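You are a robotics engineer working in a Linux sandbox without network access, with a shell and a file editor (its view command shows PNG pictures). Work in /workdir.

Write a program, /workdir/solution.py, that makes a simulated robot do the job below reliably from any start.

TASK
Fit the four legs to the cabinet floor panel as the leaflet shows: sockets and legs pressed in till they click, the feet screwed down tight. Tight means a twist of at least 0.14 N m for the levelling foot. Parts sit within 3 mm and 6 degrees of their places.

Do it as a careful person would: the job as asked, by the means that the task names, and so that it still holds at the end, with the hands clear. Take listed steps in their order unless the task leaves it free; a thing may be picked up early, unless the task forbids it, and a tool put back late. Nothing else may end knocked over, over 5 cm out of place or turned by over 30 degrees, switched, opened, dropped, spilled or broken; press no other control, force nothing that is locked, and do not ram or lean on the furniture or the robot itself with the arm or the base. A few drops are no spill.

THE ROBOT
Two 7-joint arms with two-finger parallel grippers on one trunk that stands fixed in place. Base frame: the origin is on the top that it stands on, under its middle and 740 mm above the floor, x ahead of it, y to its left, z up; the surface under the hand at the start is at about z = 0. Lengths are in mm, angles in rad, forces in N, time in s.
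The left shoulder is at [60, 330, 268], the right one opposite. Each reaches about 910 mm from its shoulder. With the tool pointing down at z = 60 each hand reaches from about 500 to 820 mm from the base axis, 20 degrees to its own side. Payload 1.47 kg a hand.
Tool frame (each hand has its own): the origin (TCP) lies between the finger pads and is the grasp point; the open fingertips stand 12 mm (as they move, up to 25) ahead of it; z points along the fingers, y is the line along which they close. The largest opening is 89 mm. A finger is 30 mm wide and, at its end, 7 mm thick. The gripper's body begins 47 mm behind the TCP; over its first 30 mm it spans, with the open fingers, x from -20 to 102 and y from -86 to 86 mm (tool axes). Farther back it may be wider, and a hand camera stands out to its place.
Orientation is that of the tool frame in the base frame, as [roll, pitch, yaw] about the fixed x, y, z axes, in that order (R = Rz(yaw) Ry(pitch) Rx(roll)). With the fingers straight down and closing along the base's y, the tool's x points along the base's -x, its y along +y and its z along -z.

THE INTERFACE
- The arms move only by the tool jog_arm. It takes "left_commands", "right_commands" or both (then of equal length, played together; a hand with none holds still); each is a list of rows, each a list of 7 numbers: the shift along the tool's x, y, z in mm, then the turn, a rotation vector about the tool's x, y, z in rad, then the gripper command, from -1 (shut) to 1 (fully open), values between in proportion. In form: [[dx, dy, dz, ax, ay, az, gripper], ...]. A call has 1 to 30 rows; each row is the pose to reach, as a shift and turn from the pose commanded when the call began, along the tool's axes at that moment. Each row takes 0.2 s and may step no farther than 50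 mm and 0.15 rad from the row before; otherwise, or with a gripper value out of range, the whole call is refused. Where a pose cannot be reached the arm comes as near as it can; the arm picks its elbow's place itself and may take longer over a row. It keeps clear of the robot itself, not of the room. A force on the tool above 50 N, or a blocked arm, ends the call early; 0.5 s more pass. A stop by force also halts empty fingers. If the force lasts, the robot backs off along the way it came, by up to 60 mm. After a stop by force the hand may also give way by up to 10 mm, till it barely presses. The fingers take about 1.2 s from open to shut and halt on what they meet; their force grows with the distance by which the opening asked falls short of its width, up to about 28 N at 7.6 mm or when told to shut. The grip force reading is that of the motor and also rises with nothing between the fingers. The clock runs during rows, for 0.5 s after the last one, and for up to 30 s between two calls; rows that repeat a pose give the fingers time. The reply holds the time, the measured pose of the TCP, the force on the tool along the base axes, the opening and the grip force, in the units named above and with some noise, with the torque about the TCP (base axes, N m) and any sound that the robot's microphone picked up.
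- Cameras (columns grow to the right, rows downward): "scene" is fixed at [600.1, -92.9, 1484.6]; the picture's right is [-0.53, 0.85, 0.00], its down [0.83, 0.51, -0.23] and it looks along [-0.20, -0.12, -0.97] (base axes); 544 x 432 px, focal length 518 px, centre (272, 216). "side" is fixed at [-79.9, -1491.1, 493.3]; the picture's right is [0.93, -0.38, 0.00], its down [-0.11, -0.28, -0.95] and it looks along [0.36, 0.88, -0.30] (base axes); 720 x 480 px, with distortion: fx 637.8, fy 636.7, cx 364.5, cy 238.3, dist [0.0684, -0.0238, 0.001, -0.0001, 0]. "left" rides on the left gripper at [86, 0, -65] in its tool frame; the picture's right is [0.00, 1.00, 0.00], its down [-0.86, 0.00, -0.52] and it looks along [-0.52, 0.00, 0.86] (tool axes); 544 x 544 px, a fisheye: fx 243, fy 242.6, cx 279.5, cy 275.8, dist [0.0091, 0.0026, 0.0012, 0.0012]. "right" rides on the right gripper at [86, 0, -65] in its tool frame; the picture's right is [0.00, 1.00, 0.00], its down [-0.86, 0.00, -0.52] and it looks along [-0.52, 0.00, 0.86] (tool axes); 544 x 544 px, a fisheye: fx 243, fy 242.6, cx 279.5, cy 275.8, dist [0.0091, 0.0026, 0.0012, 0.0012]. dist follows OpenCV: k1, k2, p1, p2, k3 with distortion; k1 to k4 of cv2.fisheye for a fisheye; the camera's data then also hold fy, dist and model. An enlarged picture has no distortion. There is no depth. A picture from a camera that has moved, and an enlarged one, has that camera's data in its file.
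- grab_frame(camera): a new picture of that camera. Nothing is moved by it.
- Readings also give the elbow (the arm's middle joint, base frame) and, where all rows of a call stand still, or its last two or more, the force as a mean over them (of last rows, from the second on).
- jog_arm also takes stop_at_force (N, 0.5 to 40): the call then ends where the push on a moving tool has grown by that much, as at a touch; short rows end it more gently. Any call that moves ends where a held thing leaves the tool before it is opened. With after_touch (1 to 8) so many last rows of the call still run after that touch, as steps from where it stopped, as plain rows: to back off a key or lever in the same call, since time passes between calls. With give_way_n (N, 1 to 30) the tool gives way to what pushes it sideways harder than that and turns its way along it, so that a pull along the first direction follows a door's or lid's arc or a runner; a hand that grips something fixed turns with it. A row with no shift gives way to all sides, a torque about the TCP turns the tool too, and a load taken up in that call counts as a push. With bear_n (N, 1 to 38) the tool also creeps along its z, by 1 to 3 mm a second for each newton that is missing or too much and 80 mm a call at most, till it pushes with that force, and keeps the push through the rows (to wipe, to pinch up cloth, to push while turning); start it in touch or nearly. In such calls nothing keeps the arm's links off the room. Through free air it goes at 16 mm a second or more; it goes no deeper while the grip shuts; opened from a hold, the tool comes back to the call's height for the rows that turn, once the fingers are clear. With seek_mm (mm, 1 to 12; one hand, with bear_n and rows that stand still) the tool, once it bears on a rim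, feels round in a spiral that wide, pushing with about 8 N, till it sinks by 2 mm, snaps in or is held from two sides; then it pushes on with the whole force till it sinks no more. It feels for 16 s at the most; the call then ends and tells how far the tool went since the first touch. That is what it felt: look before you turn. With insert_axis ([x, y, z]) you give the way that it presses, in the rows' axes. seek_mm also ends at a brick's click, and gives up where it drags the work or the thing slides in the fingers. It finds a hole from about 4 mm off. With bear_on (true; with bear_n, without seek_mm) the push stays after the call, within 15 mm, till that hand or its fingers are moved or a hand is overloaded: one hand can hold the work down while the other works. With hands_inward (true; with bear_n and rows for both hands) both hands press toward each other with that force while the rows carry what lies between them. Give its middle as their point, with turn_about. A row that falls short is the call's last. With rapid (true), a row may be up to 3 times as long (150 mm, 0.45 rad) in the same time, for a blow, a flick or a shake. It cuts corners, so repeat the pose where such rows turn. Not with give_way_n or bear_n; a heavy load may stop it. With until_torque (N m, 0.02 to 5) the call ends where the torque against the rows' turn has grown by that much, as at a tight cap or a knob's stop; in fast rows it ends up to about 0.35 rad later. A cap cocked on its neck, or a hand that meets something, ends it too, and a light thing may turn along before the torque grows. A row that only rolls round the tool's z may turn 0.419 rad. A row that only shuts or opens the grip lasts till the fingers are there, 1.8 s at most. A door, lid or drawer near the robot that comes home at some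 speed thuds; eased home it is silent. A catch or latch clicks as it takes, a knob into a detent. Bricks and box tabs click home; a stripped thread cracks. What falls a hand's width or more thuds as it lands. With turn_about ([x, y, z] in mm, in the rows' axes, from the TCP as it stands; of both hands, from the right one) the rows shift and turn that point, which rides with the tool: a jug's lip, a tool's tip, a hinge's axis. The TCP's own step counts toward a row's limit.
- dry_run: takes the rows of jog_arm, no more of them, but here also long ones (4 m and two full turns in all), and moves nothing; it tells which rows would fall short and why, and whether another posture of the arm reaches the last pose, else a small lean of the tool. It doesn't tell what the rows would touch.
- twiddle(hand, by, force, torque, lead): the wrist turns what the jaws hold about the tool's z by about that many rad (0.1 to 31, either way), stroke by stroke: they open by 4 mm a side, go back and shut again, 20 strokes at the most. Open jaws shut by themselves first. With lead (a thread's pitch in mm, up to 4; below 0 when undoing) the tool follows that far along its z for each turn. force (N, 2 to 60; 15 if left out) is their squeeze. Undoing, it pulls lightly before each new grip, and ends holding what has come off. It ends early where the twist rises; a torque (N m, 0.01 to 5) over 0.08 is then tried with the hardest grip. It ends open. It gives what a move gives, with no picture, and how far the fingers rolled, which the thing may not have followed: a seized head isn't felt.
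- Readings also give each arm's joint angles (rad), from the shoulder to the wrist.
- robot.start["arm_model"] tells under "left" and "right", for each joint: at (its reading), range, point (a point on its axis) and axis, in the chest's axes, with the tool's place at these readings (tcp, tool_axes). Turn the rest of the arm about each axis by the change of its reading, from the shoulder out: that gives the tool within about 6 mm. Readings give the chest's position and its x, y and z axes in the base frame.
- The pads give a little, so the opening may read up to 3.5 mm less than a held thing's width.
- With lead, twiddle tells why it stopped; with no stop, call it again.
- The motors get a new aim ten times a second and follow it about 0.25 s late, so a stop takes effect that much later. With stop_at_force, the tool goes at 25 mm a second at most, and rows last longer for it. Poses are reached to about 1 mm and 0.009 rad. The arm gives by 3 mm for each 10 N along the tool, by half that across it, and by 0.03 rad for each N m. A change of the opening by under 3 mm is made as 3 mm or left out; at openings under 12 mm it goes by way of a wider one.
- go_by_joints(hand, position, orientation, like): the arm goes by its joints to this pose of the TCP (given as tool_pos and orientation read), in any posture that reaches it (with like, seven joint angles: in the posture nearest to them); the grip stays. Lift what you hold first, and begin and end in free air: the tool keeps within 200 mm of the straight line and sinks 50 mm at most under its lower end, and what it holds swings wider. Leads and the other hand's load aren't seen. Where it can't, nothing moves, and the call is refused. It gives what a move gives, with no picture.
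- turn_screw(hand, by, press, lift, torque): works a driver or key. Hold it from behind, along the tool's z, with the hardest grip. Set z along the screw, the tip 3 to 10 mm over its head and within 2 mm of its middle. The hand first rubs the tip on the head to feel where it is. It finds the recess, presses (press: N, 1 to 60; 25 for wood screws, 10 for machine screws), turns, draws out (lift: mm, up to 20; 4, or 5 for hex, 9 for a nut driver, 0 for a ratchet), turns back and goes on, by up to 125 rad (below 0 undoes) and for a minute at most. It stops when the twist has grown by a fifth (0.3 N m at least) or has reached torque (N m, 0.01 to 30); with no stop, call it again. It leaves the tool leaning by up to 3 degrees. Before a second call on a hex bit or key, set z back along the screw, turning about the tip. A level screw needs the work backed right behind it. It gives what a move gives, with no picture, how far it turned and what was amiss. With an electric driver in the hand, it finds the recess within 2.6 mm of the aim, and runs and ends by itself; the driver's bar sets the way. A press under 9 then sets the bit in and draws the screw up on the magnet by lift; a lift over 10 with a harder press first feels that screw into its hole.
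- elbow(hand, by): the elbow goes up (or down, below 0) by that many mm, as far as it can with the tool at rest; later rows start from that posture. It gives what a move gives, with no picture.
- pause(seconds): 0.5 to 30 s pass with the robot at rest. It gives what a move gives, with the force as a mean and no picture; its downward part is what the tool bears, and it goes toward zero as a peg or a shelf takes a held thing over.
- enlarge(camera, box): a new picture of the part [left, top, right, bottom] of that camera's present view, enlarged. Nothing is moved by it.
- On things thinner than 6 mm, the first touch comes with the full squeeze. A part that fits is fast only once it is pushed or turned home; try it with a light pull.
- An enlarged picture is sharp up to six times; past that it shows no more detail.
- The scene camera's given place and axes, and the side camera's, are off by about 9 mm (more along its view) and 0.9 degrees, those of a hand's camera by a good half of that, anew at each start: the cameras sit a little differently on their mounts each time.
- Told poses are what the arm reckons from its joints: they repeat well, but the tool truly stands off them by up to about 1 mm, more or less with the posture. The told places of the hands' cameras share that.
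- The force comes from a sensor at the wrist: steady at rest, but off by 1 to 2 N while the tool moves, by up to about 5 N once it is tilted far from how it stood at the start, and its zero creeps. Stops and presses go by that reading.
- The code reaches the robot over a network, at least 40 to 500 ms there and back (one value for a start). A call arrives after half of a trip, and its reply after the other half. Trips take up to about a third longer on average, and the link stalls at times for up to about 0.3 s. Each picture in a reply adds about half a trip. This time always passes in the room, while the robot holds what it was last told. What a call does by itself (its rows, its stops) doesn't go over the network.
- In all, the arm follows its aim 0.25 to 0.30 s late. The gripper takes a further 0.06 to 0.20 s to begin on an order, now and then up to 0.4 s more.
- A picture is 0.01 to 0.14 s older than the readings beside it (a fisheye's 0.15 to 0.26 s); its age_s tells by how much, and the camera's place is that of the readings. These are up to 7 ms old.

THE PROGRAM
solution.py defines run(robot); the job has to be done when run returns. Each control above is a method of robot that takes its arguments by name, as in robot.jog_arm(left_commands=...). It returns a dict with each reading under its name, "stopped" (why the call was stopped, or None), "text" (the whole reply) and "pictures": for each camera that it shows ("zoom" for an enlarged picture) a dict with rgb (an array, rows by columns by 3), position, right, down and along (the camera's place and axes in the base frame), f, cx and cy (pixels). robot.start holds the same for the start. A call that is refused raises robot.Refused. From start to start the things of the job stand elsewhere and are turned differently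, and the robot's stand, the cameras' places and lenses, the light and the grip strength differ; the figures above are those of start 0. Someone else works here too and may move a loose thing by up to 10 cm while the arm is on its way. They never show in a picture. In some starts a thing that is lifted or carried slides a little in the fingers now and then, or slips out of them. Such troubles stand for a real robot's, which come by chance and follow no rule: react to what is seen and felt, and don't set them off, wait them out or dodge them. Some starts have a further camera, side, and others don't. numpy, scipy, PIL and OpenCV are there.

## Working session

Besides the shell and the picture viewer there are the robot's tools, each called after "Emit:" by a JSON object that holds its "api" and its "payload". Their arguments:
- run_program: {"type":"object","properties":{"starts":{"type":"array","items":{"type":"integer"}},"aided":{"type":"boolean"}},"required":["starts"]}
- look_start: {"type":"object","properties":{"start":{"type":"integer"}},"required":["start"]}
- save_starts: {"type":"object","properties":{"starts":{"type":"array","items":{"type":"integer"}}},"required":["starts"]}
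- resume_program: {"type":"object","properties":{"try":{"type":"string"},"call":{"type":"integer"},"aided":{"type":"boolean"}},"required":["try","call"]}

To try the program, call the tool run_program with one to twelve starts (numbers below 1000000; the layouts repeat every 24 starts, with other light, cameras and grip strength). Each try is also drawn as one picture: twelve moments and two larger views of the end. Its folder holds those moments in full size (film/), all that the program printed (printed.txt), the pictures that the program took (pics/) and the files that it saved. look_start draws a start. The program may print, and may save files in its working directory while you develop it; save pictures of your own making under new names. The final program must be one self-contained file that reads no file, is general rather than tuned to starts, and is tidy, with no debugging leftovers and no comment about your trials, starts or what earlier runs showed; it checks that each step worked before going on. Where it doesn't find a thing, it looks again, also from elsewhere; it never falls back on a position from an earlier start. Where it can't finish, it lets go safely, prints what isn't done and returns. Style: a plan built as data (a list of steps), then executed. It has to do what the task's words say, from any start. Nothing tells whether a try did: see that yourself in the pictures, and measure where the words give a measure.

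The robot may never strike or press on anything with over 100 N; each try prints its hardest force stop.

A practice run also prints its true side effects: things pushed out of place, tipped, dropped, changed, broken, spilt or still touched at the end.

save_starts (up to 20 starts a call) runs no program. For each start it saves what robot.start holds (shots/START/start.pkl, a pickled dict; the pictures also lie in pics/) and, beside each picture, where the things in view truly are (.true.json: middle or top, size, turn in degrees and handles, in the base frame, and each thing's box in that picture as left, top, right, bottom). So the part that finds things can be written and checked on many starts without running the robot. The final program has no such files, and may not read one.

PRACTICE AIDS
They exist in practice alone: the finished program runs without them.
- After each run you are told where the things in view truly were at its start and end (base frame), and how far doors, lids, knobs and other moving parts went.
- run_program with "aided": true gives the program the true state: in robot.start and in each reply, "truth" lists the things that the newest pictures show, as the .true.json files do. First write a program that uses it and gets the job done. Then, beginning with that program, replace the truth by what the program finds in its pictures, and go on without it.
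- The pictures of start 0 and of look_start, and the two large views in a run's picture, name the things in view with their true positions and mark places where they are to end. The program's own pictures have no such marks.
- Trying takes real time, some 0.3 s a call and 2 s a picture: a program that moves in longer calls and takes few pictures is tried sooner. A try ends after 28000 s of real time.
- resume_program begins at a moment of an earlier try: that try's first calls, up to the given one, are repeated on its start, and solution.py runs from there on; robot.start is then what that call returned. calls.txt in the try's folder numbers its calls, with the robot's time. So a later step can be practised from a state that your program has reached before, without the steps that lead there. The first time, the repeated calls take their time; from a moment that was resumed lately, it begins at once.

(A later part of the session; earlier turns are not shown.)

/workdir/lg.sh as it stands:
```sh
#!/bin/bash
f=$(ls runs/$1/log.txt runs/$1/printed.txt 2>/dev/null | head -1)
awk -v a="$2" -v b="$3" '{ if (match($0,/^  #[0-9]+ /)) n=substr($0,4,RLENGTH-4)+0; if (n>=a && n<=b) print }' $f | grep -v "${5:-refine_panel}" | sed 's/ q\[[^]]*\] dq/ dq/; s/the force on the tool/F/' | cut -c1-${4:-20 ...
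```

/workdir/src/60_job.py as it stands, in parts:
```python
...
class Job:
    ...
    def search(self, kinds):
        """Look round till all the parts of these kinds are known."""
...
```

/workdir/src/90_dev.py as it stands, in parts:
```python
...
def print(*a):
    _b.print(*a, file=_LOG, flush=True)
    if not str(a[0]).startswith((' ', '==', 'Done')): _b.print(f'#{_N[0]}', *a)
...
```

```bash
cd /workdir && ./lg.sh 022_start32 140 152 240; echo; ./lg.sh 022_start37 70 84 240; echo; ./lg.sh 022_start39 376 402 260; echo;  ./lg.sh 022_start40 278 330 200 'refine_panel\| go_ '
```

```text
  #140 t258 jog l [370.  623.5 144.1] tilt0 w40.8 F[-0.2, -0.3, -0.5] 
  #141 t260 go_ l [423.2 424.2 115.9] tilt0 w40.8 F[0.1, -0.3, -0.6]  dq0.01 dp1.2
  #143 pic 29 left
    find_hold (0.0s) end [-0.2  0.  43.5] d [ 0.14  0.38 -0.71] tilt -0.1 sup 0.88 hits 28
  #144 t263 jog l [424.1 424.1  96. ] tilt0 w40.8 F[0.1, 0.0, -0.7] 
  #145 t265 jog l [424.6 425.   65.3] tilt0 w40.8 F[0.7, 0.2, -0.6] {'stop_at_force': 5.0}
  #146 t266 jog l [425.  425.   65.5] tilt0 w40.8 F[0.4, 0.1, -0.5] 
  #147 t269 jog l [425.1 424.8  51.5] tilt0 w40.8 F[0.3, -0.5, 0.5] {'stop_at_force': 5.0} STOP stopped in row 7 (left hand): touch
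  #148 t270 jog l [426.1 425.2  46.8] tilt0 w40.3 F[0.1, 0.0, 0.4] {'bear_n': 38.0} heard=snap STOP stopped in row 5 (left hand): F passed its limit at 50 N (the readings are from after the stop)
  #149 t272 jog l [426.1 425.1  45.6] tilt0 w56.4 F[0.1, -0.2, -0.3] 
  #150 t273 jog l [425.6 425.1 141.3] tilt1 w56.4 F[0.4, -0.2, -0.4] 
  #151 t275 jog l [425.9 425.  141.2] tilt0 w88.4 F[0.2, -0.5, -0.3] 

  #70 t110 jog r [135.7 199.4 148.1] tilt30 w42.5 F[0.2, -0.3, -0.7] 
  #71 t112 go_ r [414.6 128.8 158.9] tilt26 w42.5 F[0.3, 0.5, -0.5]  dq0.01 dp0.8
  #72 t114 go_ r [225.5 422.4 121.1] tilt30 w42.5 F[0.3, -0.3, -0.5]  dq0.02 dp0.7
  #74 pic 19 right
    find_hold (0.0s) end [-16.16   0.    46.2 ] d [ 0.51  0.43 -0.26] tilt 0.5 sup 0.97 hits 29
  #75 t117 jog r [225.3 420.5 100.2] tilt30 w42.5 F[0.6, 0.0, -0.7] 
  #76 t118 jog r [225.3 420.4  71. ] tilt30 w42.5 F[0.5, -0.4, -0.8] {'stop_at_force': 5.0}
  #77 t119 jog r [225.  421.6  69.9] tilt30 w42.5 F[0.3, -0.5, -0.8] 
  #78 t122 jog r [225.2 421.1  55.5] tilt30 w42.5 F[0.3, -0.4, 0.3] {'stop_at_force': 5.0} STOP stopped in row 7 (right hand): touch
  #79 t123 jog r [225.  422.8  51.1] tilt30 w42.5 F[-0.1, -1.0, 0.1] {'bear_n': 38.0} heard=snap STOP stopped in row 7 (right hand): F passed its limit at 50 N (the readings are from after the stop); the commande
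  #80 t125 jog r [225.9 423.   50.7] tilt31 w58.3 F[0.3, -0.2, -0.7] 
  #81 t126 jog r [225.3 422.8 145.5] tilt31 w58.3 F[0.2, -0.5, -0.4] 
  #82 t127 jog r [225.2 422.9 145.6] tilt31 w88.7 F[0.3, -0.2, -0.4] 
  #84 pic 20 right
    seat_error (0.0s) -0.3 sup 0.98
    notice (0.1s)  | loose ffffllllsss doubts 4
Done: press in socket 1
== press in socket 2 (call 84, real 174s)
    transfer (0.3s) right s0(111,76)r495e0.2 angle 0 open 62.0 cost 1.4 hole [504.16 224.68] spot None

  #376 t1049 jog r [ 181.2 -378.6  153.1] tilt2 w70.8 F[-0.2, -0.3, 0.5] 
  #377 t1078 twi r [ 181.4 -378.3  153.6] tilt2 w70.3 F[-0.6, -0.2, 0.6] {'by': np.float64(1.5000000000000002), 'torque': 0.25} q[ 0.97 -0.95 -0.71  2.85  2.54 -1.21 -2.29] fingers rolled=1.501 strokes=3
  #378 t1079 jog r [ 181.3 -378.3  153.4] tilt2 w70.3 F[-0.2, 0.0, 0.3] 
  #379 t1108 twi r [ 182.2 -378.3  154.5] tilt2 w70.0 F[-0.4, -0.1, 0.4] {'by': np.float64(1.5000000000000002), 'torque': 0.25} q[ 1.02 -0.98 -0.73  2.85  2.52 -1.24 -2.4 ] fingers rolled=1.501 strokes=3
  #380 t1109 jog r [ 182.3 -378.8  154.1] tilt1 w70.0 F[-0.2, 0.1, 0.2] 
  #381 t1124 twi r [ 181.1 -378.4  153.9] tilt1 w71.1 F[-0.6, 0.1, 0.5] {'by': np.float64(1.5000000000000002), 'torque': 0.25} q[ 0.81 -0.87 -0.66  2.83  2.61 -1.13 -1.96] fingers rolled=1.501 strokes=2
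  #382 t1125 jog r [ 181.2 -378.2  153.9] tilt1 w71.1 F[-0.9, 0.0, 0.6] 
  #383 t1160 twi r [ 180.1 -379.   155.4] tilt1 w70.0 F[-0.4, -0.3, 0.2] {'by': np.float64(1.5000000000000002), 'torque': 0.25} q[ 1.06 -1.06 -0.74  2.87  2.49 -1.28 -2.52] fingers rolled=1.501 strokes=4
  #384 t1162 jog r [ 180.3 -378.9  155. ] tilt1 w70.0 F[-0.4, -0.4, 0.1] 
  #385 t1165 twi r [ 180.2 -378.9  155.2] tilt1 w57.1 F[-0.5, 0.0, 0.2] {'by': np.float64(1.5000000000000002), 'torque': 0.25} q[ 0.96 -0.98 -0.7   2.85  2.54 -1.22 -2.3 ] fingers rolled=0.0 strokes=0 STOP the wrist has no room to roll
  #386 t1167 jog r [ 180.4 -379.4  249.9] tilt1 w56.8 F[-0.6, -0.4, 0.4] 
  #387 t1168 jog r [ 180.4 -379.5  249.9] tilt1 w88.8 F[-0.7, -0.4, 0.5] 
  #389 pic 53 right
    seat_error (0.0s) -0.2 sup 0.64
    notice (0.1s)  | loose ff doubts 4
screw down foot 2: the foot in hole 2 is not fast
  #390 t1173 go_ r [ 180.5 -378.5  220.8] tilt0 w88.8 F[-0.5, -0.2, 0.6]  dq0.00 dp1.0
  #391 t1174 jog r [ 180.2 -378.6  255.8] tilt0 w88.8 F[-0.4, 0.1, 0.4] 
  #393 pic 54 right
  #394 t1179 jog r [ 181.  -379.5  222. ] tilt0 w88.8 F[-0.5, 0.1, 0.8] 
  #395 t1183 jog r [ 181.  -378.4  143.6] tilt0 w88.8 F[-0.5, -0.1, 0.9] {'stop_at_force': 5.0}
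    stroke (0.0s) -2.2 1.0
  #396 t1185 jog r [ 180.9 -378.7  143.6] tilt0 w88.8 F[-0.7, -0.3, 0.5] 
  #397 t1207 twi r [ 180.9 -379.4  144.3] tilt0 w70.8 F[-0.6, 0.0, 0.9] {'by': np.float64(1.0000000000000002), 'torque': 0.25} q[ 1.12 -1.15 -0.78  2.91  2.43 -1.31 -1.89] fingers rolled=0.716 strokes=3 STOP the twist at the wrist rose to the torque asked for
  #398 t1208 jog r [ 180.6 -379.5  239.5] tilt0 w70.8 F[-0.3, -0.2, 0.4] 
  #399 t1210 jog r [ 180.7 -379.5  239. ] tilt0 w88.8 F[-0.6, 0.0, 0.4] 
  #401 pic 55 right
    seat_error (0.0s) -0.5 sup 0.65
    notice (0.1s)  | loose ff doubts 4
Done: screw down foot 2
== screw down foot 3 (call 401, real 1164s)
    transfer (0.1s) right f0(670,-605)r328e2.0 angle 0 open 77.0 cost 1.2 hole [ 285.27 -512.85] spot None
  #402 t1214 go_ r [ 451.7 -414.9  316.5] tilt45 w88.8 F[-0.7, -0.8, 0.9]  dq0.01 dp0.9

  #278 pic 45 left
    seat_error (0.0s) -0.5 sup 0.68
    search (0.0s) f0(437,58)r417e1.1
    notice (0.1s)  | loose fff doubts 4
Done: screw down foot 1
== screw down foot 2 (call 278, real 610s)
    transfer (0.1s) right f0(106,-652)r284e2.3 angle 0 open 77.0 cost 1.3 hole [ 280.28 -424.2 ] spot None
  #283 pic 46 right
    search (0.1s) f0(250,-721)r258e0.6 f0(105,-651)r216e1.2
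    notice (0.1s)  | loose fff doubts 4
  #284 t592 jog r [ 105.7 -651.1   98.3] tilt0 w77.0 F[0.0, -0.1, 0.0] 
  #285 t596 jog r [ 105.  -650.9   38.3] tilt0 w77.0 F[0.1, -0.2, -0.1] {'stop_at_force': 6.0}
  #286 t598 jog r [ 105.  -651.1   38.5] tilt0 w0.0 F[0.1, -0.3, -0.2] 
  #287 t600 jog r [ 105.  -651.2   38.4] tilt0 w76.3 F[0.1, -0.3, -0.2] 
  #288 t602 jog r [ 104.7 -651.5  138.5] tilt0 w76.3 F[0.1, -0.4, 0.0] 
  #289 t603 jog r [ 104.6 -651.   138.4] tilt0 w88.6 F[0.2, -0.2, -0.1] 
  #291 pic 47 right
    search (0.2s) f0(250,-720)r260e0.8 s2(169,-653,-3)r369e6.8!!
    notice (0.2s)  | loose ffs doubts 5
screw down foot 2: the fingers did not close on the foot
  #294 pic 48 right
    search (0.2s) f0(250,-720)r353e0.8 s2(169,-654,-4)r645e6.9!!
    notice (0.3s)  | loose ffs doubts 5
    visit (3.6s) [ 105. -651.   20.]
  #297 pic 49 right
    search (0.2s) f0(252,-721)r314e1.7 f2(177,-655,172)r334e1.8
    notice (0.3s)  | loose fff doubts 4
    visit (4.9s) [ 323. -582.   18.]
    transfer (0.5s) right f2(177,-655,172)r334e1.8 angle 60 open 77.0 cost 2.2 hole [ 280.91 -425.15] spot [ 410. -610.    0.]
  #300 pic 50 right
    search (0.2s) f2(178,-654,172)r244e1.7 f0(250,-720)r272e0.7
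    notice (0.3s)  | loose fff doubts 2
  #301 t621 jog r [ 161.  -652.   101.4] tilt12 w76.3 F[0.1, -0.2, 0.0] 
  #302 t624 jog r [ 161.2 -651.6   41.8] tilt12 w76.3 F[0.1, -0.1, 0.1] {'stop_at_force': 6.0}
  #303 t627 jog r [ 160.7 -651.5   41.9] tilt13 w56.5 F[0.2, -0.2, 0.2] 
  #304 t629 jog r [ 160.7 -651.5  142.3] tilt12 w56.5 F[0.0, 0.0, -0.3] 
  #306 t636 jog r [ 419.9 -607.2   62.6] tilt60 w31.3 F[-0.2, -0.1, 0.1] {'stop_at_force': 5.0} STOP stopped in row 4 (right hand): the held thing left the tool
  #307 t638 jog r [ 420.9 -607.1   62.7] tilt60 w47.2 F[0.0, 0.0, 0.0] 
screw down foot 2: a foot has slipped out of the right hand
  #309 t642 jog r [ 486.4 -569.4  238.5] tilt20 w88.6 F[0.0, 0.0, -0.1] 
  #311 pic 51 right
    search (0.2s) f0(252,-722)r394 f1(486,-594)r329
    notice (0.2s)  | loose fff doubts 1
    visit (5.1s) [ 421. -607.    0.]
    transfer (0.1s) right f0(250,-720)r272 angle 0 open 77.0 cost 1.1 hole [ 280.71 -425.19] spot None
  #314 pic 52 right
    search (0.1s) f0(250,-721)r215 s0(471,-598)r514
    notice (0.2s)  | loose fff doubts 0
  #315 t651 jog r [ 250.7 -720.3   99. ] tilt0 w76.3 F[0.2, -0.3, 0.1] 
  #316 t654 jog r [ 250.4 -720.7   39.3] tilt0 w76.3 F[0.2, -0.3, -0.1] {'stop_at_force': 6.0}
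  #317 t658 jog r [ 249.3 -720.4   38.7] tilt0 w56.2 F[0.3, 0.1, -0.1] 
  #318 t659 jog r [ 249.6 -720.1  138.8] tilt0 w56.2 F[0.2, -0.3, -0.4] 
  #321 pic 53 right
    find_hold (0.0s) end [-0.08  0.   39.3 ] d [-0.06  0.2  -0.71] tilt 1.5 sup 0.81 hits 37
  #322 t664 jog r [ 280.9 -425.4  201.2] tilt2 w56.2 F[0.1, -0.1, -0.7] 
  #323 t667 jog r [ 280.2 -425.5  171.8] tilt2 w56.2 F[0.0, -0.1, -0.2] {'stop_at_force': 5.0}
  #324 t668 jog r [ 280.4 -425.6  170.6] tilt1 w56.2 F[0.2, -0.1, -0.2] 
  #325 t670 jog r [ 280.3 -425.4  148.2] tilt1 w56.2 F[0.3, 0.5, 0.7] {'stop_at_force': 5.0} STOP stopped in row 10 (right hand): touch
    stroke (0.0s) 0.2 2.0
  #326 t672 jog r [ 280.1 -426.3  148.2] tilt1 w72.0 F[0.1, -0.2, -0.1] 
  #327 t674 jog r [ 280.9 -426.4  148.7] tilt1 w72.0 F[0.0, -0.2, -0.2] 
  #328 t683 twi r [ 279.9 -426.   147.6] tilt1 w70.6 F[0.3, -0.3, 0.0] {'by': 2.0, 'torque': 0.25} q[-0.5  -0.79  0.07  2.92  0.09  1.    2.03] fingers rolled=2.007 strokes=2
  #329 t685 jog r [ 279.6 -425.5  147.5] tilt1 w70.6 F[-0.2, 0.1, 0.0] 
  #330 t693 twi r [ 280.6 -425.7  147.1] tilt1 w70.6 F[0.1, -0.2, -0.1] {'by': 2.0, 'torque': 0.25} q[-0.64 -0.8   0.23  2.92  0.21  1.01  2.1 ] fingers rolled=2.007 strokes=2
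```

```bash
cd /workdir && awk '/^  #[0-9]+ /{n=$1} /refine_panel/ && $5+0>5 {print FILENAME, n, $0}' runs/022_*/log.txt | cut -c1-140; ./lg.sh 022_start44 290 432 170 ' go_ \|search\|notice' | tail -150 | grep -v "jog.*w70" | head -120
```

```text
runs/022_start27/log.txt #287     refine_panel (0.1s) (383.6,-262.3,87.4) moved 5.9 sup 0.89 hits 251
runs/022_start32/log.txt #115     refine_panel (0.0s) (339.4,252.6,90.3) moved 6.9 sup 0.90 hits 202
runs/022_start35/log.txt #85     refine_panel (0.0s) (366.8,74.3,90.3) moved 6.7 sup 0.97 hits 8
runs/022_start35/log.txt #108     refine_panel (0.0s) (359.8,74.3,91.3) moved 8.3 sup 0.92 hits 191
runs/022_start35/log.txt #115     refine_panel (0.0s) (364.7,70.6,91.3) moved 6.2 sup 0.90 hits 125
runs/022_start35/log.txt #158     refine_panel (0.0s) (370.0,74.0,91.5) moved 6.6 sup 0.73 hits 87
runs/022_start35/log.txt #172     refine_panel (0.0s) (365.5,74.0,90.8) moved 5.2 sup 0.84 hits 118
runs/022_start35/log.txt #305     refine_panel (0.1s) (361.7,73.2,91.1) moved 7.2 sup 0.82 hits 183
runs/022_start39/log.txt #112     refine_panel (0.0s) (372.1,-340.8,36.9) moved 7.6 sup 0.85 hits 65
runs/022_start39/log.txt #129     refine_panel (0.0s) (371.6,-335.6,38.0) moved 8.3 sup 0.91 hits 273
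runs/022_start39/log.txt #217     refine_panel (0.0s) (372.2,-340.2,37.4) moved 5.9 sup 0.77 hits 86
runs/022_start39/log.txt #240     refine_panel (0.0s) (372.0,-336.1,37.9) moved 6.4 sup 0.93 hits 41
runs/022_start41/log.txt #373     refine_panel (0.1s) (355.1,94.5,90.5) moved 6.4 sup 0.87 hits 399
runs/022_start41/log.txt #380     refine_panel (0.1s) (349.3,93.9,90.5) moved 5.9 sup 0.88 hits 229
runs/022_start41/log.txt #384     refine_panel (0.1s) (354.8,97.1,90.4) moved 6.7 sup 0.79 hits 269
runs/022_start41/log.txt #483     refine_panel (0.1s) (351.7,99.9,90.8) moved 5.4 sup 0.97 hits 57
runs/022_start41/log.txt #566     refine_panel (0.1s) (355.0,94.7,90.5) moved 6.1 sup 0.89 hits 434
runs/022_start41/log.txt #636     refine_panel (0.1s) (353.3,100.6,90.3) moved 5.2 sup 0.60 hits 398
runs/022_start41/log.txt #640     refine_panel (0.1s) (352.8,95.8,90.6) moved 5.2 sup 0.83 hits 355
runs/022_start41/log.txt #780     refine_panel (0.1s) (353.7,100.7,90.3) moved 5.5 sup 0.59 hits 393
runs/022_start41/log.txt #784     refine_panel (0.1s) (352.8,96.0,90.6) moved 5.3 sup 0.82 hits 351
runs/022_start41/log.txt #800     refine_panel (0.1s) (350.0,92.2,90.4) moved 7.0 sup 0.92 hits 199
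runs/022_start44/log.txt #429     refine_panel (0.1s) (402.3,312.4,132.2) moved 10.6 sup 0.21 hits 118
runs/022_start44/log.txt #431     refine_panel (0.1s) (377.8,306.5,124.9) moved 14.4 sup 0.86 hits 582
runs/022_start46/log.txt #71     refine_panel (0.0s) (426.8,145.0,89.1) moved 28.3 sup 0.56 hits 140
runs/022_start46/log.txt #74     refine_panel (0.0s) (434.4,123.7,88.0) moved 25.6 sup 0.70 hits 120
runs/022_start46/log.txt #85     refine_panel (0.0s) (439.6,123.9,87.7) moved 6.3 sup 0.79 hits 167
  #295 t525 twi l [227.  381.9 143.9] tilt1 w69.9 F[0.1, 0.0, 0.1] {'by': 2.0, 'torque': 0.25} q[-0.02 -1.19 -0.31  3.06 -0.3   1.29 -0.72] fingers rolled=2.007 strokes=2
  #296 t527 jog l [226.6 381.7 144.4] tilt1 w69.9 F[0.6, 0.4, 0.1] 
  #297 t535 twi l [227.1 382.  143.1] tilt1 w70.5 F[0.2, 0.2, 0.0] {'by': 2.0, 'torque': 0.25} q[-0.02 -1.17 -0.3   3.05 -0.29  1.28 -0.7 ] fingers rolled=2.007 strokes=2
  #299 t546 twi l [226.6 381.3 142.5] tilt1 w70.8 F[0.1, 0.5, 0.0] {'by': 2.0, 'torque': 0.25} q[-0.02 -1.19 -0.29  3.06 -0.29  1.28 -0.7 ] fingers rolled=2.007 strokes=2
  #301 t556 twi l [226.4 381.3 141.3] tilt1 w70.8 F[0.1, 0.2, 0.1] {'by': 2.0, 'torque': 0.25} q[-0.03 -1.18 -0.29  3.06 -0.28  1.28 -0.7 ] fingers rolled=2.007 strokes=2
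  #303 t566 twi l [226.1 381.6 140.4] tilt1 w70.5 F[0.0, 0.3, 0.0] {'by': 2.0, 'torque': 0.25} q[-0.03 -1.18 -0.28  3.07 -0.28  1.27 -0.7 ] fingers rolled=2.007 strokes=2
  #305 t583 twi l [226.5 381.9 140.5] tilt2 w69.9 F[-0.1, 0.1, 0.1] {'by': 2.0, 'torque': 0.25} q[-0.39 -1.14  0.13  3.07  0.1   1.24  0.66] fingers rolled=0.541 strokes=
  #306 t584 jog l [226.3 382.  235.8] tilt2 w69.9 F[0.1, 0.1, -0.3] 
  #307 t585 jog l [226.2 382.1 235.7] tilt2 w88.7 F[0.0, 0.2, 0.0] 
  #309 pic 48 left
    refine_panel (0.1s) (408.6,313.9,133.7) moved 0.4 sup 0.83 hits 413
    seat_error (0.0s) -0.4 sup 0.67
Done: screw down foot 1
== screw down foot 2 (call 309, real 628s)
    transfer (0.1s) left f0(405,-148)r221e0.3 angle 0 open 77.0 cost 0.7 hole [468.16 128.73] spot None
  #314 pic 49 left
    refine_panel (0.1s) (409.5,315.8,133.7) moved 2.1 sup 0.91 hits 281
  #315 t597 jog l [ 405.  -148.1   98.1] tilt0 w76.8 F[-0.3, 0.3, 0.1] 
  #316 t600 jog l [ 405.5 -149.    39.3] tilt0 w76.8 F[0.2, 0.2, 0.3] {'stop_at_force': 6.0}
  #317 t602 jog l [ 405.2 -148.7   39.1] tilt0 w56.8 F[0.2, 0.4, 0.1] 
  #318 t604 jog l [ 405.2 -148.3  139. ] tilt0 w56.8 F[-0.2, 0.4, -0.3] 
  #322 pic 50 left
    find_hold (0.0s) end [-0.45  0.   39.31] d [ 0.23  0.14 -0.93] tilt 1.4 sup 0.82 hits 37
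    refine_panel (0.1s) (409.1,314.6,133.7) moved 1.3 sup 0.84 hits 509
  #323 t609 jog l [470.2 129.9 200.6] tilt2 w56.8 F[0.0, 0.2, -0.2] 
  #324 t611 jog l [469.4 131.  172. ] tilt2 w56.8 F[0.0, 0.3, -0.1] {'stop_at_force': 5.0}
  #325 t612 jog l [469.5 129.2 170.9] tilt1 w56.8 F[0.0, 0.2, -0.3] 
  #326 t614 jog l [469.4 129.6 148.5] tilt1 w56.8 F[0.0, 0.1, 0.3] {'stop_at_force': 5.0} STOP stopped in row 9 (left hand): touch
    stroke (0.0s) 1.9 2.0
  #327 t616 jog l [469.4 129.6 148.5] tilt1 w72.5 F[0.1, 0.2, 0.0] 
  #328 t617 jog l [469.6 129.7 148.3] tilt2 w72.5 F[0.1, 0.1, 0.3] 
  #329 t625 twi l [469.8 129.8 147.7] tilt2 w70.5 F[0.1, 0.5, -0.1] {'by': 2.0, 'torque': 0.25} q[ 0.49  0.07 -0.04  2.2   0.03  0.9  -0.11] fingers rolled=2.007 strokes=
  #331 t636 twi l [470.2 129.  146.9] tilt1 w69.9 F[0.1, 0.2, 0.0] {'by': 2.0, 'torque': 0.25} q[ 0.45  0.07  0.    2.21  0.03  0.88 -0.09] fingers rolled=2.007 strokes=2
  #332 t638 jog l [469.8 129.2 147.4] tilt2 w69.9 F[0.1, 0.5, 0.1] 
  #333 t646 twi l [469.6 130.  146.6] tilt1 w69.9 F[0.1, 0.4, 0.1] {'by': 2.0, 'torque': 0.25} q[ 0.41  0.06  0.04  2.21  0.02  0.88 -0.1 ] fingers rolled=2.007 strokes=2
  #334 t648 jog l [469.6 130.  146.8] tilt2 w69.9 F[0.0, 0.3, 0.0] 
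  #335 t657 twi l [470.  129.5 145.8] tilt2 w69.9 F[0.0, 0.3, -0.2] {'by': 2.0, 'torque': 0.25} q[ 0.38  0.07  0.07  2.21  0.02  0.88 -0.1 ] fingers rolled=2.007 strokes=
  #336 t659 jog l [469.5 129.5 145.8] tilt2 w69.9 F[0.1, 0.0, 0.0] 
  #337 t667 twi l [469.5 130.  145.3] tilt2 w69.9 F[0.0, 0.3, 0.1] {'by': 2.0, 'torque': 0.25} q[ 0.35  0.07  0.09  2.21  0.02  0.88 -0.1 ] fingers rolled=2.007 strokes=2
  #338 t669 jog l [469.6 130.3 145.7] tilt2 w69.9 F[0.5, 0.1, 0.0] 
  #339 t677 twi l [470.2 129.9 144.4] tilt2 w70.5 F[0.0, 0.4, -0.3] {'by': 2.0, 'torque': 0.25} q[ 0.33  0.07  0.12  2.21  0.02  0.88 -0.1 ] fingers rolled=2.007 strokes=
  #341 t688 twi l [469.4 130.2 143.6] tilt1 w70.5 F[0.1, 0.2, -0.1] {'by': 2.0, 'torque': 0.25} q[ 0.31  0.07  0.13  2.21  0.01  0.87 -0.09] fingers rolled=2.007 strokes=
  #343 t698 twi l [469.9 129.9 142.8] tilt1 w70.8 F[0.0, 0.1, 0.1] {'by': 2.0, 'torque': 0.25} q[ 0.3   0.07  0.15  2.21  0.01  0.87 -0.1 ] fingers rolled=2.007 strokes=2
  #345 t709 twi l [470.2 129.7 142.4] tilt2 w70.8 F[0.0, 0.0, 0.2] {'by': 2.0, 'torque': 0.25} q[ 0.28  0.07  0.16  2.21  0.01  0.88 -0.09] fingers rolled=2.007 strokes=2
  #347 t726 twi l [470.1 130.5 142.1] tilt2 w70.8 F[0.1, 0.1, 0.0] {'by': 2.0, 'torque': 0.25} q[0.34 0.08 0.11 2.2  0.01 0.89 1.51] fingers rolled=0.524 strokes=2 STOP t
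  #349 t728 jog l [470.  130.6 237.5] tilt2 w88.7 F[0.2, 0.2, 0.2] 
  #351 pic 51 left
    refine_panel (0.0s) (409.0,314.7,133.7) moved 0.1 sup 0.83 hits 355
    seat_error (0.0s) -0.4 sup 0.68
Done: screw down foot 2
== screw down foot 3 (call 351, real 773s)
    transfer (0.1s) left f0(721,567)r333e0.9 angle 0 open 77.0 cost 0.6 hole [591.38 246.95] spot None
  #354 pic 52 left
    refine_panel (0.1s) (406.5,314.3,133.7) moved 2.7 sup 0.93 hits 108
  #355 t736 jog l [722.  567.6  98.8] tilt0 w76.8 F[-0.2, 0.1, -0.3] 
  #356 t739 jog l [721.4 567.6  38.5] tilt0 w76.8 F[0.2, 0.5, 0.0] {'stop_at_force': 6.0}
  #357 t741 jog l [721.3 567.6  38.6] tilt0 w57.1 F[0.1, 0.5, 0.0] 
  #358 t742 jog l [720.7 568.2 138.1] tilt1 w57.1 F[0.2, 0.3, -0.8] 
  #361 pic 53 left
    find_hold (0.0s) end [-0.1   0.   38.45] d [ 0.36  0.12 -0.88] tilt 1.1 sup 0.82 hits 38
    refine_panel (0.0s) (408.4,314.6,133.7) moved 2.2 sup 0.90 hits 316
  #362 t748 jog l [590.4 246.9 200.4] tilt1 w57.1 F[-0.1, 0.3, -0.8] 
  #363 t750 jog l [590.5 247.2 171.4] tilt1 w57.1 F[0.1, 0.2, -0.2] {'stop_at_force': 5.0}
  #364 t751 jog l [591.1 247.7 169.3] tilt1 w57.1 F[-0.1, 0.1, 0.0] 
  #365 t753 jog l [590.9 246.9 147.5] tilt1 w57.1 F[0.0, 0.1, 0.4] {'stop_at_force': 5.0} STOP stopped in row 9 (left hand): touch
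    stroke (0.0s) 2.2 2.0
  #366 t754 jog l [590.8 246.9 147.5] tilt1 w72.5 F[-0.1, 0.2, 0.1] 
  #367 t756 jog l [591.4 247.4 148.3] tilt1 w72.5 F[0.2, 0.3, 0.2] 
  #368 t764 twi l [591.8 247.3 147. ] tilt1 w70.5 F[0.1, 0.2, -0.1] {'by': 2.0, 'torque': 0.25} q[ 0.01  0.31  0.16  1.89 -0.05  0.95  0.24] fingers rolled=2.007 strokes=
  #370 t774 twi l [591.1 248.  146. ] tilt1 w70.5 F[-0.1, -0.1, -0.1] {'by': 2.0, 'torque': 0.25} q[ 0.02  0.31  0.14  1.88 -0.04  0.96  0.2 ] fingers rolled=2.007 stroke
  #372 t784 twi l [591.6 248.4 145. ] tilt1 w70.5 F[-0.2, 0.2, -0.2] {'by': 2.0, 'torque': 0.25} q[ 0.03  0.31  0.13  1.88 -0.03  0.95  0.19] fingers rolled=2.007 strokes
  #374 t795 twi l [591.4 248.3 144.5] tilt1 w70.5 F[-0.1, 0.3, 0.0] {'by': 2.0, 'torque': 0.25} q[ 0.05  0.31  0.11  1.89 -0.03  0.95  0.2 ] fingers rolled=2.007 strokes=
  #376 t805 twi l [592.  247.6 144.2] tilt1 w69.9 F[-0.1, 0.1, -0.1] {'by': 2.0, 'torque': 0.25} q[ 0.06  0.31  0.1   1.89 -0.02  0.95  0.2 ] fingers rolled=2.007 strokes
  #377 t807 jog l [591.9 247.7 143.7] tilt1 w69.9 F[-0.2, 0.1, 0.0] 
  #378 t815 twi l [591.5 248.  143.5] tilt1 w69.9 F[0.1, -0.1, -0.1] {'by': 2.0, 'torque': 0.25} q[ 0.07  0.31  0.09  1.89 -0.02  0.94  0.2 ] fingers rolled=2.007 strokes
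  #379 t818 jog l [591.5 248.1 143.5] tilt1 w69.9 F[-0.4, -0.2, 0.0] 
  #380 t826 twi l [591.8 247.9 142.6] tilt1 w69.9 F[-0.1, 0.2, 0.1] {'by': 2.0, 'torque': 0.25} q[ 0.07  0.31  0.08  1.89 -0.01  0.94  0.2 ] fingers rolled=2.007 strokes=
  #381 t828 jog l [592.2 247.2 142.8] tilt1 w69.9 F[0.0, 0.7, 0.3] 
  #382 t836 twi l [590.8 247.9 142.2] tilt1 w70.5 F[-0.2, 0.3, 0.1] {'by': 2.0, 'torque': 0.25} q[ 0.08  0.31  0.07  1.89 -0.01  0.95  0.2 ] fingers rolled=2.007 strokes=
  #384 t847 twi l [592.3 247.5 141. ] tilt1 w70.5 F[-0.2, 0.2, 0.1] {'by': 2.0, 'torque': 0.25} q[ 0.08  0.32  0.07  1.89 -0.01  0.94  0.2 ] fingers rolled=2.007 strokes=
  #386 t865 twi l [591.4 246.8 141.5] tilt1 w70.8 F[0.0, 0.1, -0.2] {'by': 2.0, 'torque': 0.25} q[ 0.3   0.33 -0.17  1.88  0.08  0.96  1.94] fingers rolled=0.82 strokes=2
  #388 t869 jog l [590.9 247.  236.7] tilt1 w88.7 F[-0.1, -0.1, 0.0] 
  #390 pic 54 left
    refine_panel (0.1s) (408.5,314.9,133.7) moved 0.4 sup 0.83 hits 307
    seat_error (0.0s) -0.6 sup 0.67
Done: screw down foot 3
== screw down foot 4 (call 390, real 905s)
    transfer (0.1s) left f0(500,578)r301e0.2 angle 0 open 77.0 cost 0.7 hole [348.94 500.13] spot None
  #393 pic 55 left
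    refine_panel (0.1s) (407.8,314.0,133.7) moved 1.3 sup 0.79 hits 256
  #394 t875 jog l [500.2 577.9  98.9] tilt0 w76.8 F[-0.3, 0.5, -0.3] 
  #395 t878 jog l [499.9 577.6  38.7] tilt0 w76.8 F[-0.1, 0.3, 0.2] {'stop_at_force': 6.0}
  #396 t880 jog l [500.1 577.6  39. ] tilt0 w57.1 F[0.0, 0.3, 0.5] 
  #397 t882 jog l [499.1 577.7 138.7] tilt0 w57.1 F[-0.1, 0.3, -0.4] 
  #400 pic 56 left
    find_hold (0.0s) end [-0.43  0.   38.67] d [0.32 0.19 0.11] tilt 1.6 sup 0.80 hits 37
    refine_panel (0.1s) (407.8,314.0,133.7) moved 0.2 sup 0.87 hits 323
  #401 t886 jog l [348.1 500.  201.8] tilt1 w57.1 F[-0.3, 0.2, 0.0] 
  #402 t888 jog l [346.7 499.7 171.9] tilt1 w57.1 F[-0.4, 0.2, -0.3] {'stop_at_force': 5.0}
  #403 t889 jog l [348.2 499.6 171.3] tilt1 w57.1 F[-0.3, 0.1, -0.1] 
  #404 t891 jog l [348.1 500.2 148.9] tilt1 w57.1 F[-0.1, 0.1, 0.7] {'stop_at_force': 5.0} STOP stopped in row 10 (left hand): touch
    stroke (0.0s) 2.2 2.0
  #405 t893 jog l [348.1 500.2 148.8] tilt1 w72.5 F[-0.1, 0.2, -0.1] 
  #406 t894 jog l [348.4 500.3 149. ] tilt1 w72.5 F[-0.1, 0.4, 0.1] 
  #407 t902 twi l [347.6 500.3 148.1] tilt1 w70.5 F[0.0, 0.0, -0.1] {'by': 2.0, 'torque': 0.25} q[-0.24 -0.37 -0.31  2.64 -0.12  0.86  0.27] fingers rolled=2.007 strokes=
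  #409 t912 twi l [348.1 500.4 147.9] tilt1 w70.8 F[-0.3, 0.2, -0.1] {'by': 2.0, 'torque': 0.25} q[-0.24 -0.37 -0.31  2.64 -0.11  0.85  0.19] fingers rolled=2.007 strokes
  #411 t922 twi l [347.2 500.3 147.2] tilt1 w70.5 F[-0.3, 0.2, -0.1] {'by': 2.0, 'torque': 0.25} q[-0.26 -0.37 -0.29  2.64 -0.1   0.86  0.19] fingers rolled=2.007 strokes
  #413 t933 twi l [348.1 500.7 146.6] tilt1 w70.5 F[0.1, 0.2, -0.2] {'by': 2.0, 'torque': 0.25} q[-0.27 -0.36 -0.27  2.64 -0.1   0.85  0.2 ] fingers rolled=2.007 strokes=
  #415 t943 twi l [347.3 500.7 146.1] tilt1 w69.9 F[-0.1, 0.2, 0.2] {'by': 2.0, 'torque': 0.25} q[-0.28 -0.36 -0.27  2.64 -0.09  0.85  0.19] fingers rolled=2.007 strokes=
  #416 t945 jog l [347.2 501.1 146. ] tilt2 w69.9 F[-0.2, 0.3, -0.3] 
  #417 t954 twi l [348.4 501.7 145.5] tilt2 w69.9 F[-0.3, 0.1, 0.0] {'by': 2.0, 'torque': 0.25} q[-0.29 -0.35 -0.26  2.64 -0.08  0.85  0.19] fingers rolled=2.007 strokes=
  #418 t956 jog l [348.1 501.  145.4] tilt2 w69.9 F[-0.2, 0.2, -0.3] 
  #419 t964 twi l [347.8 500.7 144.9] tilt1 w69.9 F[0.1, 0.3, 0.2] {'by': 2.0, 'torque': 0.25} q[-0.3  -0.36 -0.25  2.64 -0.09  0.84  0.21] fingers rolled=2.007 strokes=2
  #420 t966 jog l [347.5 500.5 144.6] tilt1 w69.9 F[-0.1, 0.0, 0.3] 
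  #421 t974 twi l [347.8 500.3 144.6] tilt2 w70.5 F[0.0, 0.3, 0.0] {'by': 2.0, 'torque': 0.25} q[-0.3  -0.36 -0.26  2.64 -0.07  0.84  0.18] fingers rolled=2.007 strokes=2
  #423 t985 twi l [348.2 499.7 144.4] tilt2 w70.5 F[-0.4, 0.1, 0.0] {'by': 2.0, 'torque': 0.25} q[-0.31 -0.35 -0.24  2.64 -0.07  0.84  0.2 ] fingers rolled=2.007 strokes=
  #425 t1005 twi l [346.7 499.8 143.6] tilt2 w69.9 F[-0.1, 0.4, -0.1] {'by': 2.0, 'torque': 0.25} q[-0.5  -0.34 -0.05  2.64  0.02  0.84  1.36] fingers rolled=1.012 stroke
  #426 t1006 jog l [346.3 499.9 238.6] tilt2 w69.9 F[0.2, 0.3, -0.2] 
  #427 t1007 jog l [346.4 499.9 238.4] tilt2 w88.7 F[0.0, 0.1, -0.2] 
  #429 pic 57 left
```

```bash
cd /workdir && ls runs/022_start44; sed -n '424,427p' runs/022_start44/calls.txt | cut -c1-400; grep '#425 ' runs/022_start44/log.txt; cat > t_tmp.py <<'E'
import glob,re,os
import numpy as np
for run in sorted(glob.glob('runs/02[0-2]*')):
    f=run+'/log.txt' if os.path.exists(run+'/log.txt') else run+'/printed.txt'
    yaw=None;out=[];tot=0;pend=None;t0=0
    for l in open(f):
        m=re.search(r' t(\d+) ',l)
        if m and ' twi ' not in l: t0=int(m.group(1))
        if ' twi ' in l:
            r=re.search(r'rolled=([\d.]+)',l); tot+=float(r.group(1)) if r else 0
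            if 'STOP' in l: pend=(tot,float(r.group(1)),int(m.group(1))-t0);tot=0
        m=re.search(r'refine_panel.*\(([-\d.]+),([-\d.]+),([-\d.]+)\) moved ([\d.]+) sup ([\d.]+)',l)
        if m and float(m.group(5))>0.45:
            y=float(m.group(3))
            if pend: out.append('%.1f/%.2f/%ds:%+.1f'%(*pend,y-yaw));pend=None
            yaw=y
    print(run[5:],*out)
E
python3 t_tmp.py
```

```text
calls.txt
film
film.png
log.txt
pics
printed.txt
rec.pkl
solution.py
424 986.7 s jog_arm
425 1004.9 s twiddle
426 1006.0 s jog_arm
427 1007.3 s jog_arm
  #425 t1005 twi l [346.7 499.8 143.6] tilt2 w69.9 F[-0.1, 0.4, -0.1] {'by': 2.0, 'torque': 0.25} q[-0.5  -0.34 -0.05  2.64  0.02  0.84  1.36] fingers rolled=1.012 strokes=2 STOP the twist at the wrist rose to the torque asked for
020_start1 18.9/0.82/15s:-0.1 18.9/0.82/17s:+0.0 18.7/0.63/16s:+0.0 18.6/0.52/15s:+0.0
020_start15 18.6/0.52/14s:+0.0 18.7/0.02/12s:+0.0 18.6/0.52/15s:+0.0 18.6/0.52/15s:+0.1
020_start2 18.6/0.52/14s:+0.1 18.6/0.54/16s:+0.0 18.6/0.54/15s:+0.1 18.6/0.52/15s:-0.1
020_start22
020_start4 18.6/0.52/15s:-0.1 18.7/0.63/15s:+0.0 18.6/0.52/15s:+0.1 18.6/0.52/15s:+0.0
020_start5 18.6/0.52/15s:-0.1 18.6/0.52/15s:+0.0 18.6/0.52/14s:+0.1 18.7/0.63/14s:-0.1
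020_start6 18.6/0.54/14s:+0.2 18.6/0.54/14s:+0.0 19.0/0.98/17s:+0.0 19.1/1.08/16s:+0.1
020_start7 18.6/0.54/13s:+0.0 19.2/1.10/15s:+0.0 18.6/0.56/14s:+0.1 18.6/0.56/14s:-0.1
021_start10 18.6/0.54/15s:+0.0 18.6/0.54/15s:+0.1 19.1/1.08/17s:+0.0 18.6/0.54/14s:+0.0
021_start11 18.6/0.54/15s:-0.1 18.6/0.54/14s:+0.0 19.4/1.31/17s:+0.0 18.9/0.82/15s:-0.1
021_start14 18.9/0.82/16s:-0.1 18.6/0.52/15s:+0.0 18.6/0.52/15s:+0.1 19.1/1.08/17s:+0.0
021_start16 18.9/0.82/16s:+0.0 18.9/0.82/16s:+0.1 18.7/0.63/15s:+0.1 18.9/0.82/16s:-0.1
021_start17 18.9/0.82/15s:+0.0 18.6/0.54/14s:+0.0 18.9/0.82/15s:+0.0 18.6/0.54/14s:+0.1
021_start18 18.6/0.54/15s:-0.2 18.9/0.82/16s:+0.1 18.6/0.54/15s:+0.0 18.6/0.54/16s:+0.0
021_start19 18.7/0.63/16s:-0.1 18.6/0.52/15s:-0.1 18.6/0.52/14s:+0.1 19.1/1.08/17s:-0.1
021_start21
021_start22
021_start23 18.6/0.54/14s:-0.1 19.5/1.43/18s:-0.1 19.5/1.43/18s:+0.0 18.6/0.54/14s:-0.1
021_start8 18.9/0.82/15s:+0.0 18.9/0.82/15s:+0.1 19.1/1.08/16s:+0.0 18.9/0.82/16s:+0.0
021_start9 19.1/1.08/17s:+0.0 18.6/0.54/14s:+0.1 18.9/0.82/15s:+0.0 18.6/0.54/14s:+0.0
022_start24 18.6/0.54/14s:+0.1 18.6/0.54/14s:+0.0 18.6/0.54/14s:-0.1 18.6/0.54/14s:-0.2
022_start27 18.9/0.82/15s:-0.1 18.9/0.82/16s:-0.1 18.9/0.82/16s:-0.1 18.6/0.54/14s:+0.0
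022_start32 18.7/0.65/16s:+0.0 18.6/0.54/14s:+0.0 19.5/1.43/19s:+0.0 18.6/0.54/16s:+0.0
022_start35 18.6/0.54/14s:-0.1 18.9/0.82/15s:+0.0 19.5/1.43/19s:+0.1 18.9/0.82/15s:+0.0
022_start36 18.9/0.82/16s:-0.1 18.6/0.54/16s:+0.0 18.9/0.82/16s:+0.1 18.6/0.52/16s:+0.1
022_start37 18.6/0.52/15s:-0.1 18.6/0.52/14s:+0.1 18.6/0.52/15s:+0.1 18.9/0.84/17s:+0.1
022_start39 18.9/0.82/16s:+0.0 18.0/0.00/3s:+0.0 0.7/0.72/22s:-0.1 18.9/0.82/15s:+0.0 18.6/0.54/16s:+0.1
022_start40 19.5/1.41/20s:+0.0 18.9/0.82/15s:-0.2 19.4/1.29/18s:+0.0 18.6/0.52/15s:-0.1
022_start41 18.6/0.54/14s:+0.1 18.9/0.82/14s:+0.0 18.6/0.54/15s:+0.0
022_start44 18.6/0.54/14s:-0.1 18.6/0.52/15s:+0.0 18.9/0.82/15s:+0.0 19.1/1.01/18s:-8.8
022_start45 18.6/0.54/14s:+0.0 18.6/0.52/14s:+0.1 18.6/0.54/14s:+0.1 19.0/0.89/16s:+0.0
022_start46 18.9/0.82/15s:-0.1 18.6/0.52/14s:+0.1 18.9/0.82/14s:+0.0 18.6/0.54/15s:+0.0
```

```bash
cd /workdir && ./lg.sh 022_start46 56 86 170 ' go_ '; grep -h "refine_panel" runs/02[12]*/log.txt | awk '{s=$7+0; h=$9+0; m=$5+0; if (h*s>=20 && s>=0.45) {b=int(s*10); n[b]++; if (m>8) k[b]++}} END {for (b=4;b<=10;b++) print b/10, n[b]+0, k[b]+0}'
```

```text
  #58 pic 15 left
    refine_panel (0.1s) (435.3,124.8,87.7) moved 3.7 sup 0.87 hits 174
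    search (0.6s) s0(-118,14)r339e1.1 s0(70,147)r389e2.3 l0(172,280,-176)r522e1.2 f0(127,-14)r1179e3.4
    notice (0.7s)  | loose ffffllllssss doubts 10
    visit (6.9s) [-115.   33.   18.]
  #64 pic 16 left
    refine_panel (0.0s) (439.8,124.5,87.8) moved 4.7 sup 0.90 hits 203
    search (0.3s) f0(664,41)r395e2.3 s0(864,15)r381e2.5 s0(645,173)r370e1.3 f0(739,-199)r529e3.2 l0(884,-89,93)r435e0.7 l0(624,-132,-126)r510e1.4
    notice (0.4s)  | loose ffffllllssss doubts 9
    visit (7.4s) [830. 190.  18.]
Done: find the parts
== press in socket 1 (call 64, real 153s)
    transfer (3.7s) left s0(-118,14)r339e1.1 angle -45 open 54.0 cost 4.9 hole [361.67 302.69] spot None
  #71 pic 17 left
    refine_panel (0.0s) (426.8,145.0,89.1) moved 28.3 sup 0.56 hits 140
    search (0.4s) s0(68,146)r382e3.2 l0(169,278,-175)r732e3.3 s3(-125,19,153)r835e9.1
    notice (0.5s)  | loose ffffllllssss doubts 8
  #74 pic 18 left
    refine_panel (0.0s) (434.4,123.7,88.0) moved 25.6 sup 0.70 hits 120
    search (0.3s) s0(-118,14)r257e0.8 s0(70,147)r336e1.7
    notice (0.4s)  | loose ffffllllssss doubts 9
    visit (4.6s) [-125.   19.   24.]
  #76 t134 jog l [-175.1   47.   103.7] tilt45 w53.9 F[0.0, 0.2, 0.0] 
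  #77 t138 jog l [-128.3   19.5   48. ] tilt45 w53.9 F[0.0, 0.1, 0.0] {'stop_at_force': 6.0}
  #78 t139 jog l [-128.3   19.7   48.1] tilt45 w41.6 F[-0.1, 0.4, 0.3] 
  #79 t141 jog l [-208.9   66.4  140. ] tilt45 w41.6 F[0.0, 0.1, -0.3] 
  #85 pic 19 left
    find_hold (0.0s) end [25.61  0.   42.31] d [-0.71  0.28 -0.51] tilt -1.0 sup 0.71 hits 38
    refine_panel (0.0s) (439.6,123.9,87.7) moved 6.3 sup 0.79 hits 167
  #86 t152 jog l [369.1 309.8 100. ] tilt44 w41.6 F[-0.8, -0.1, 0.5] 
0.4 0 0
0.5 24 1
0.6 68 0
0.7 282 1
0.8 591 3
0.9 173 3
1 0 0
```

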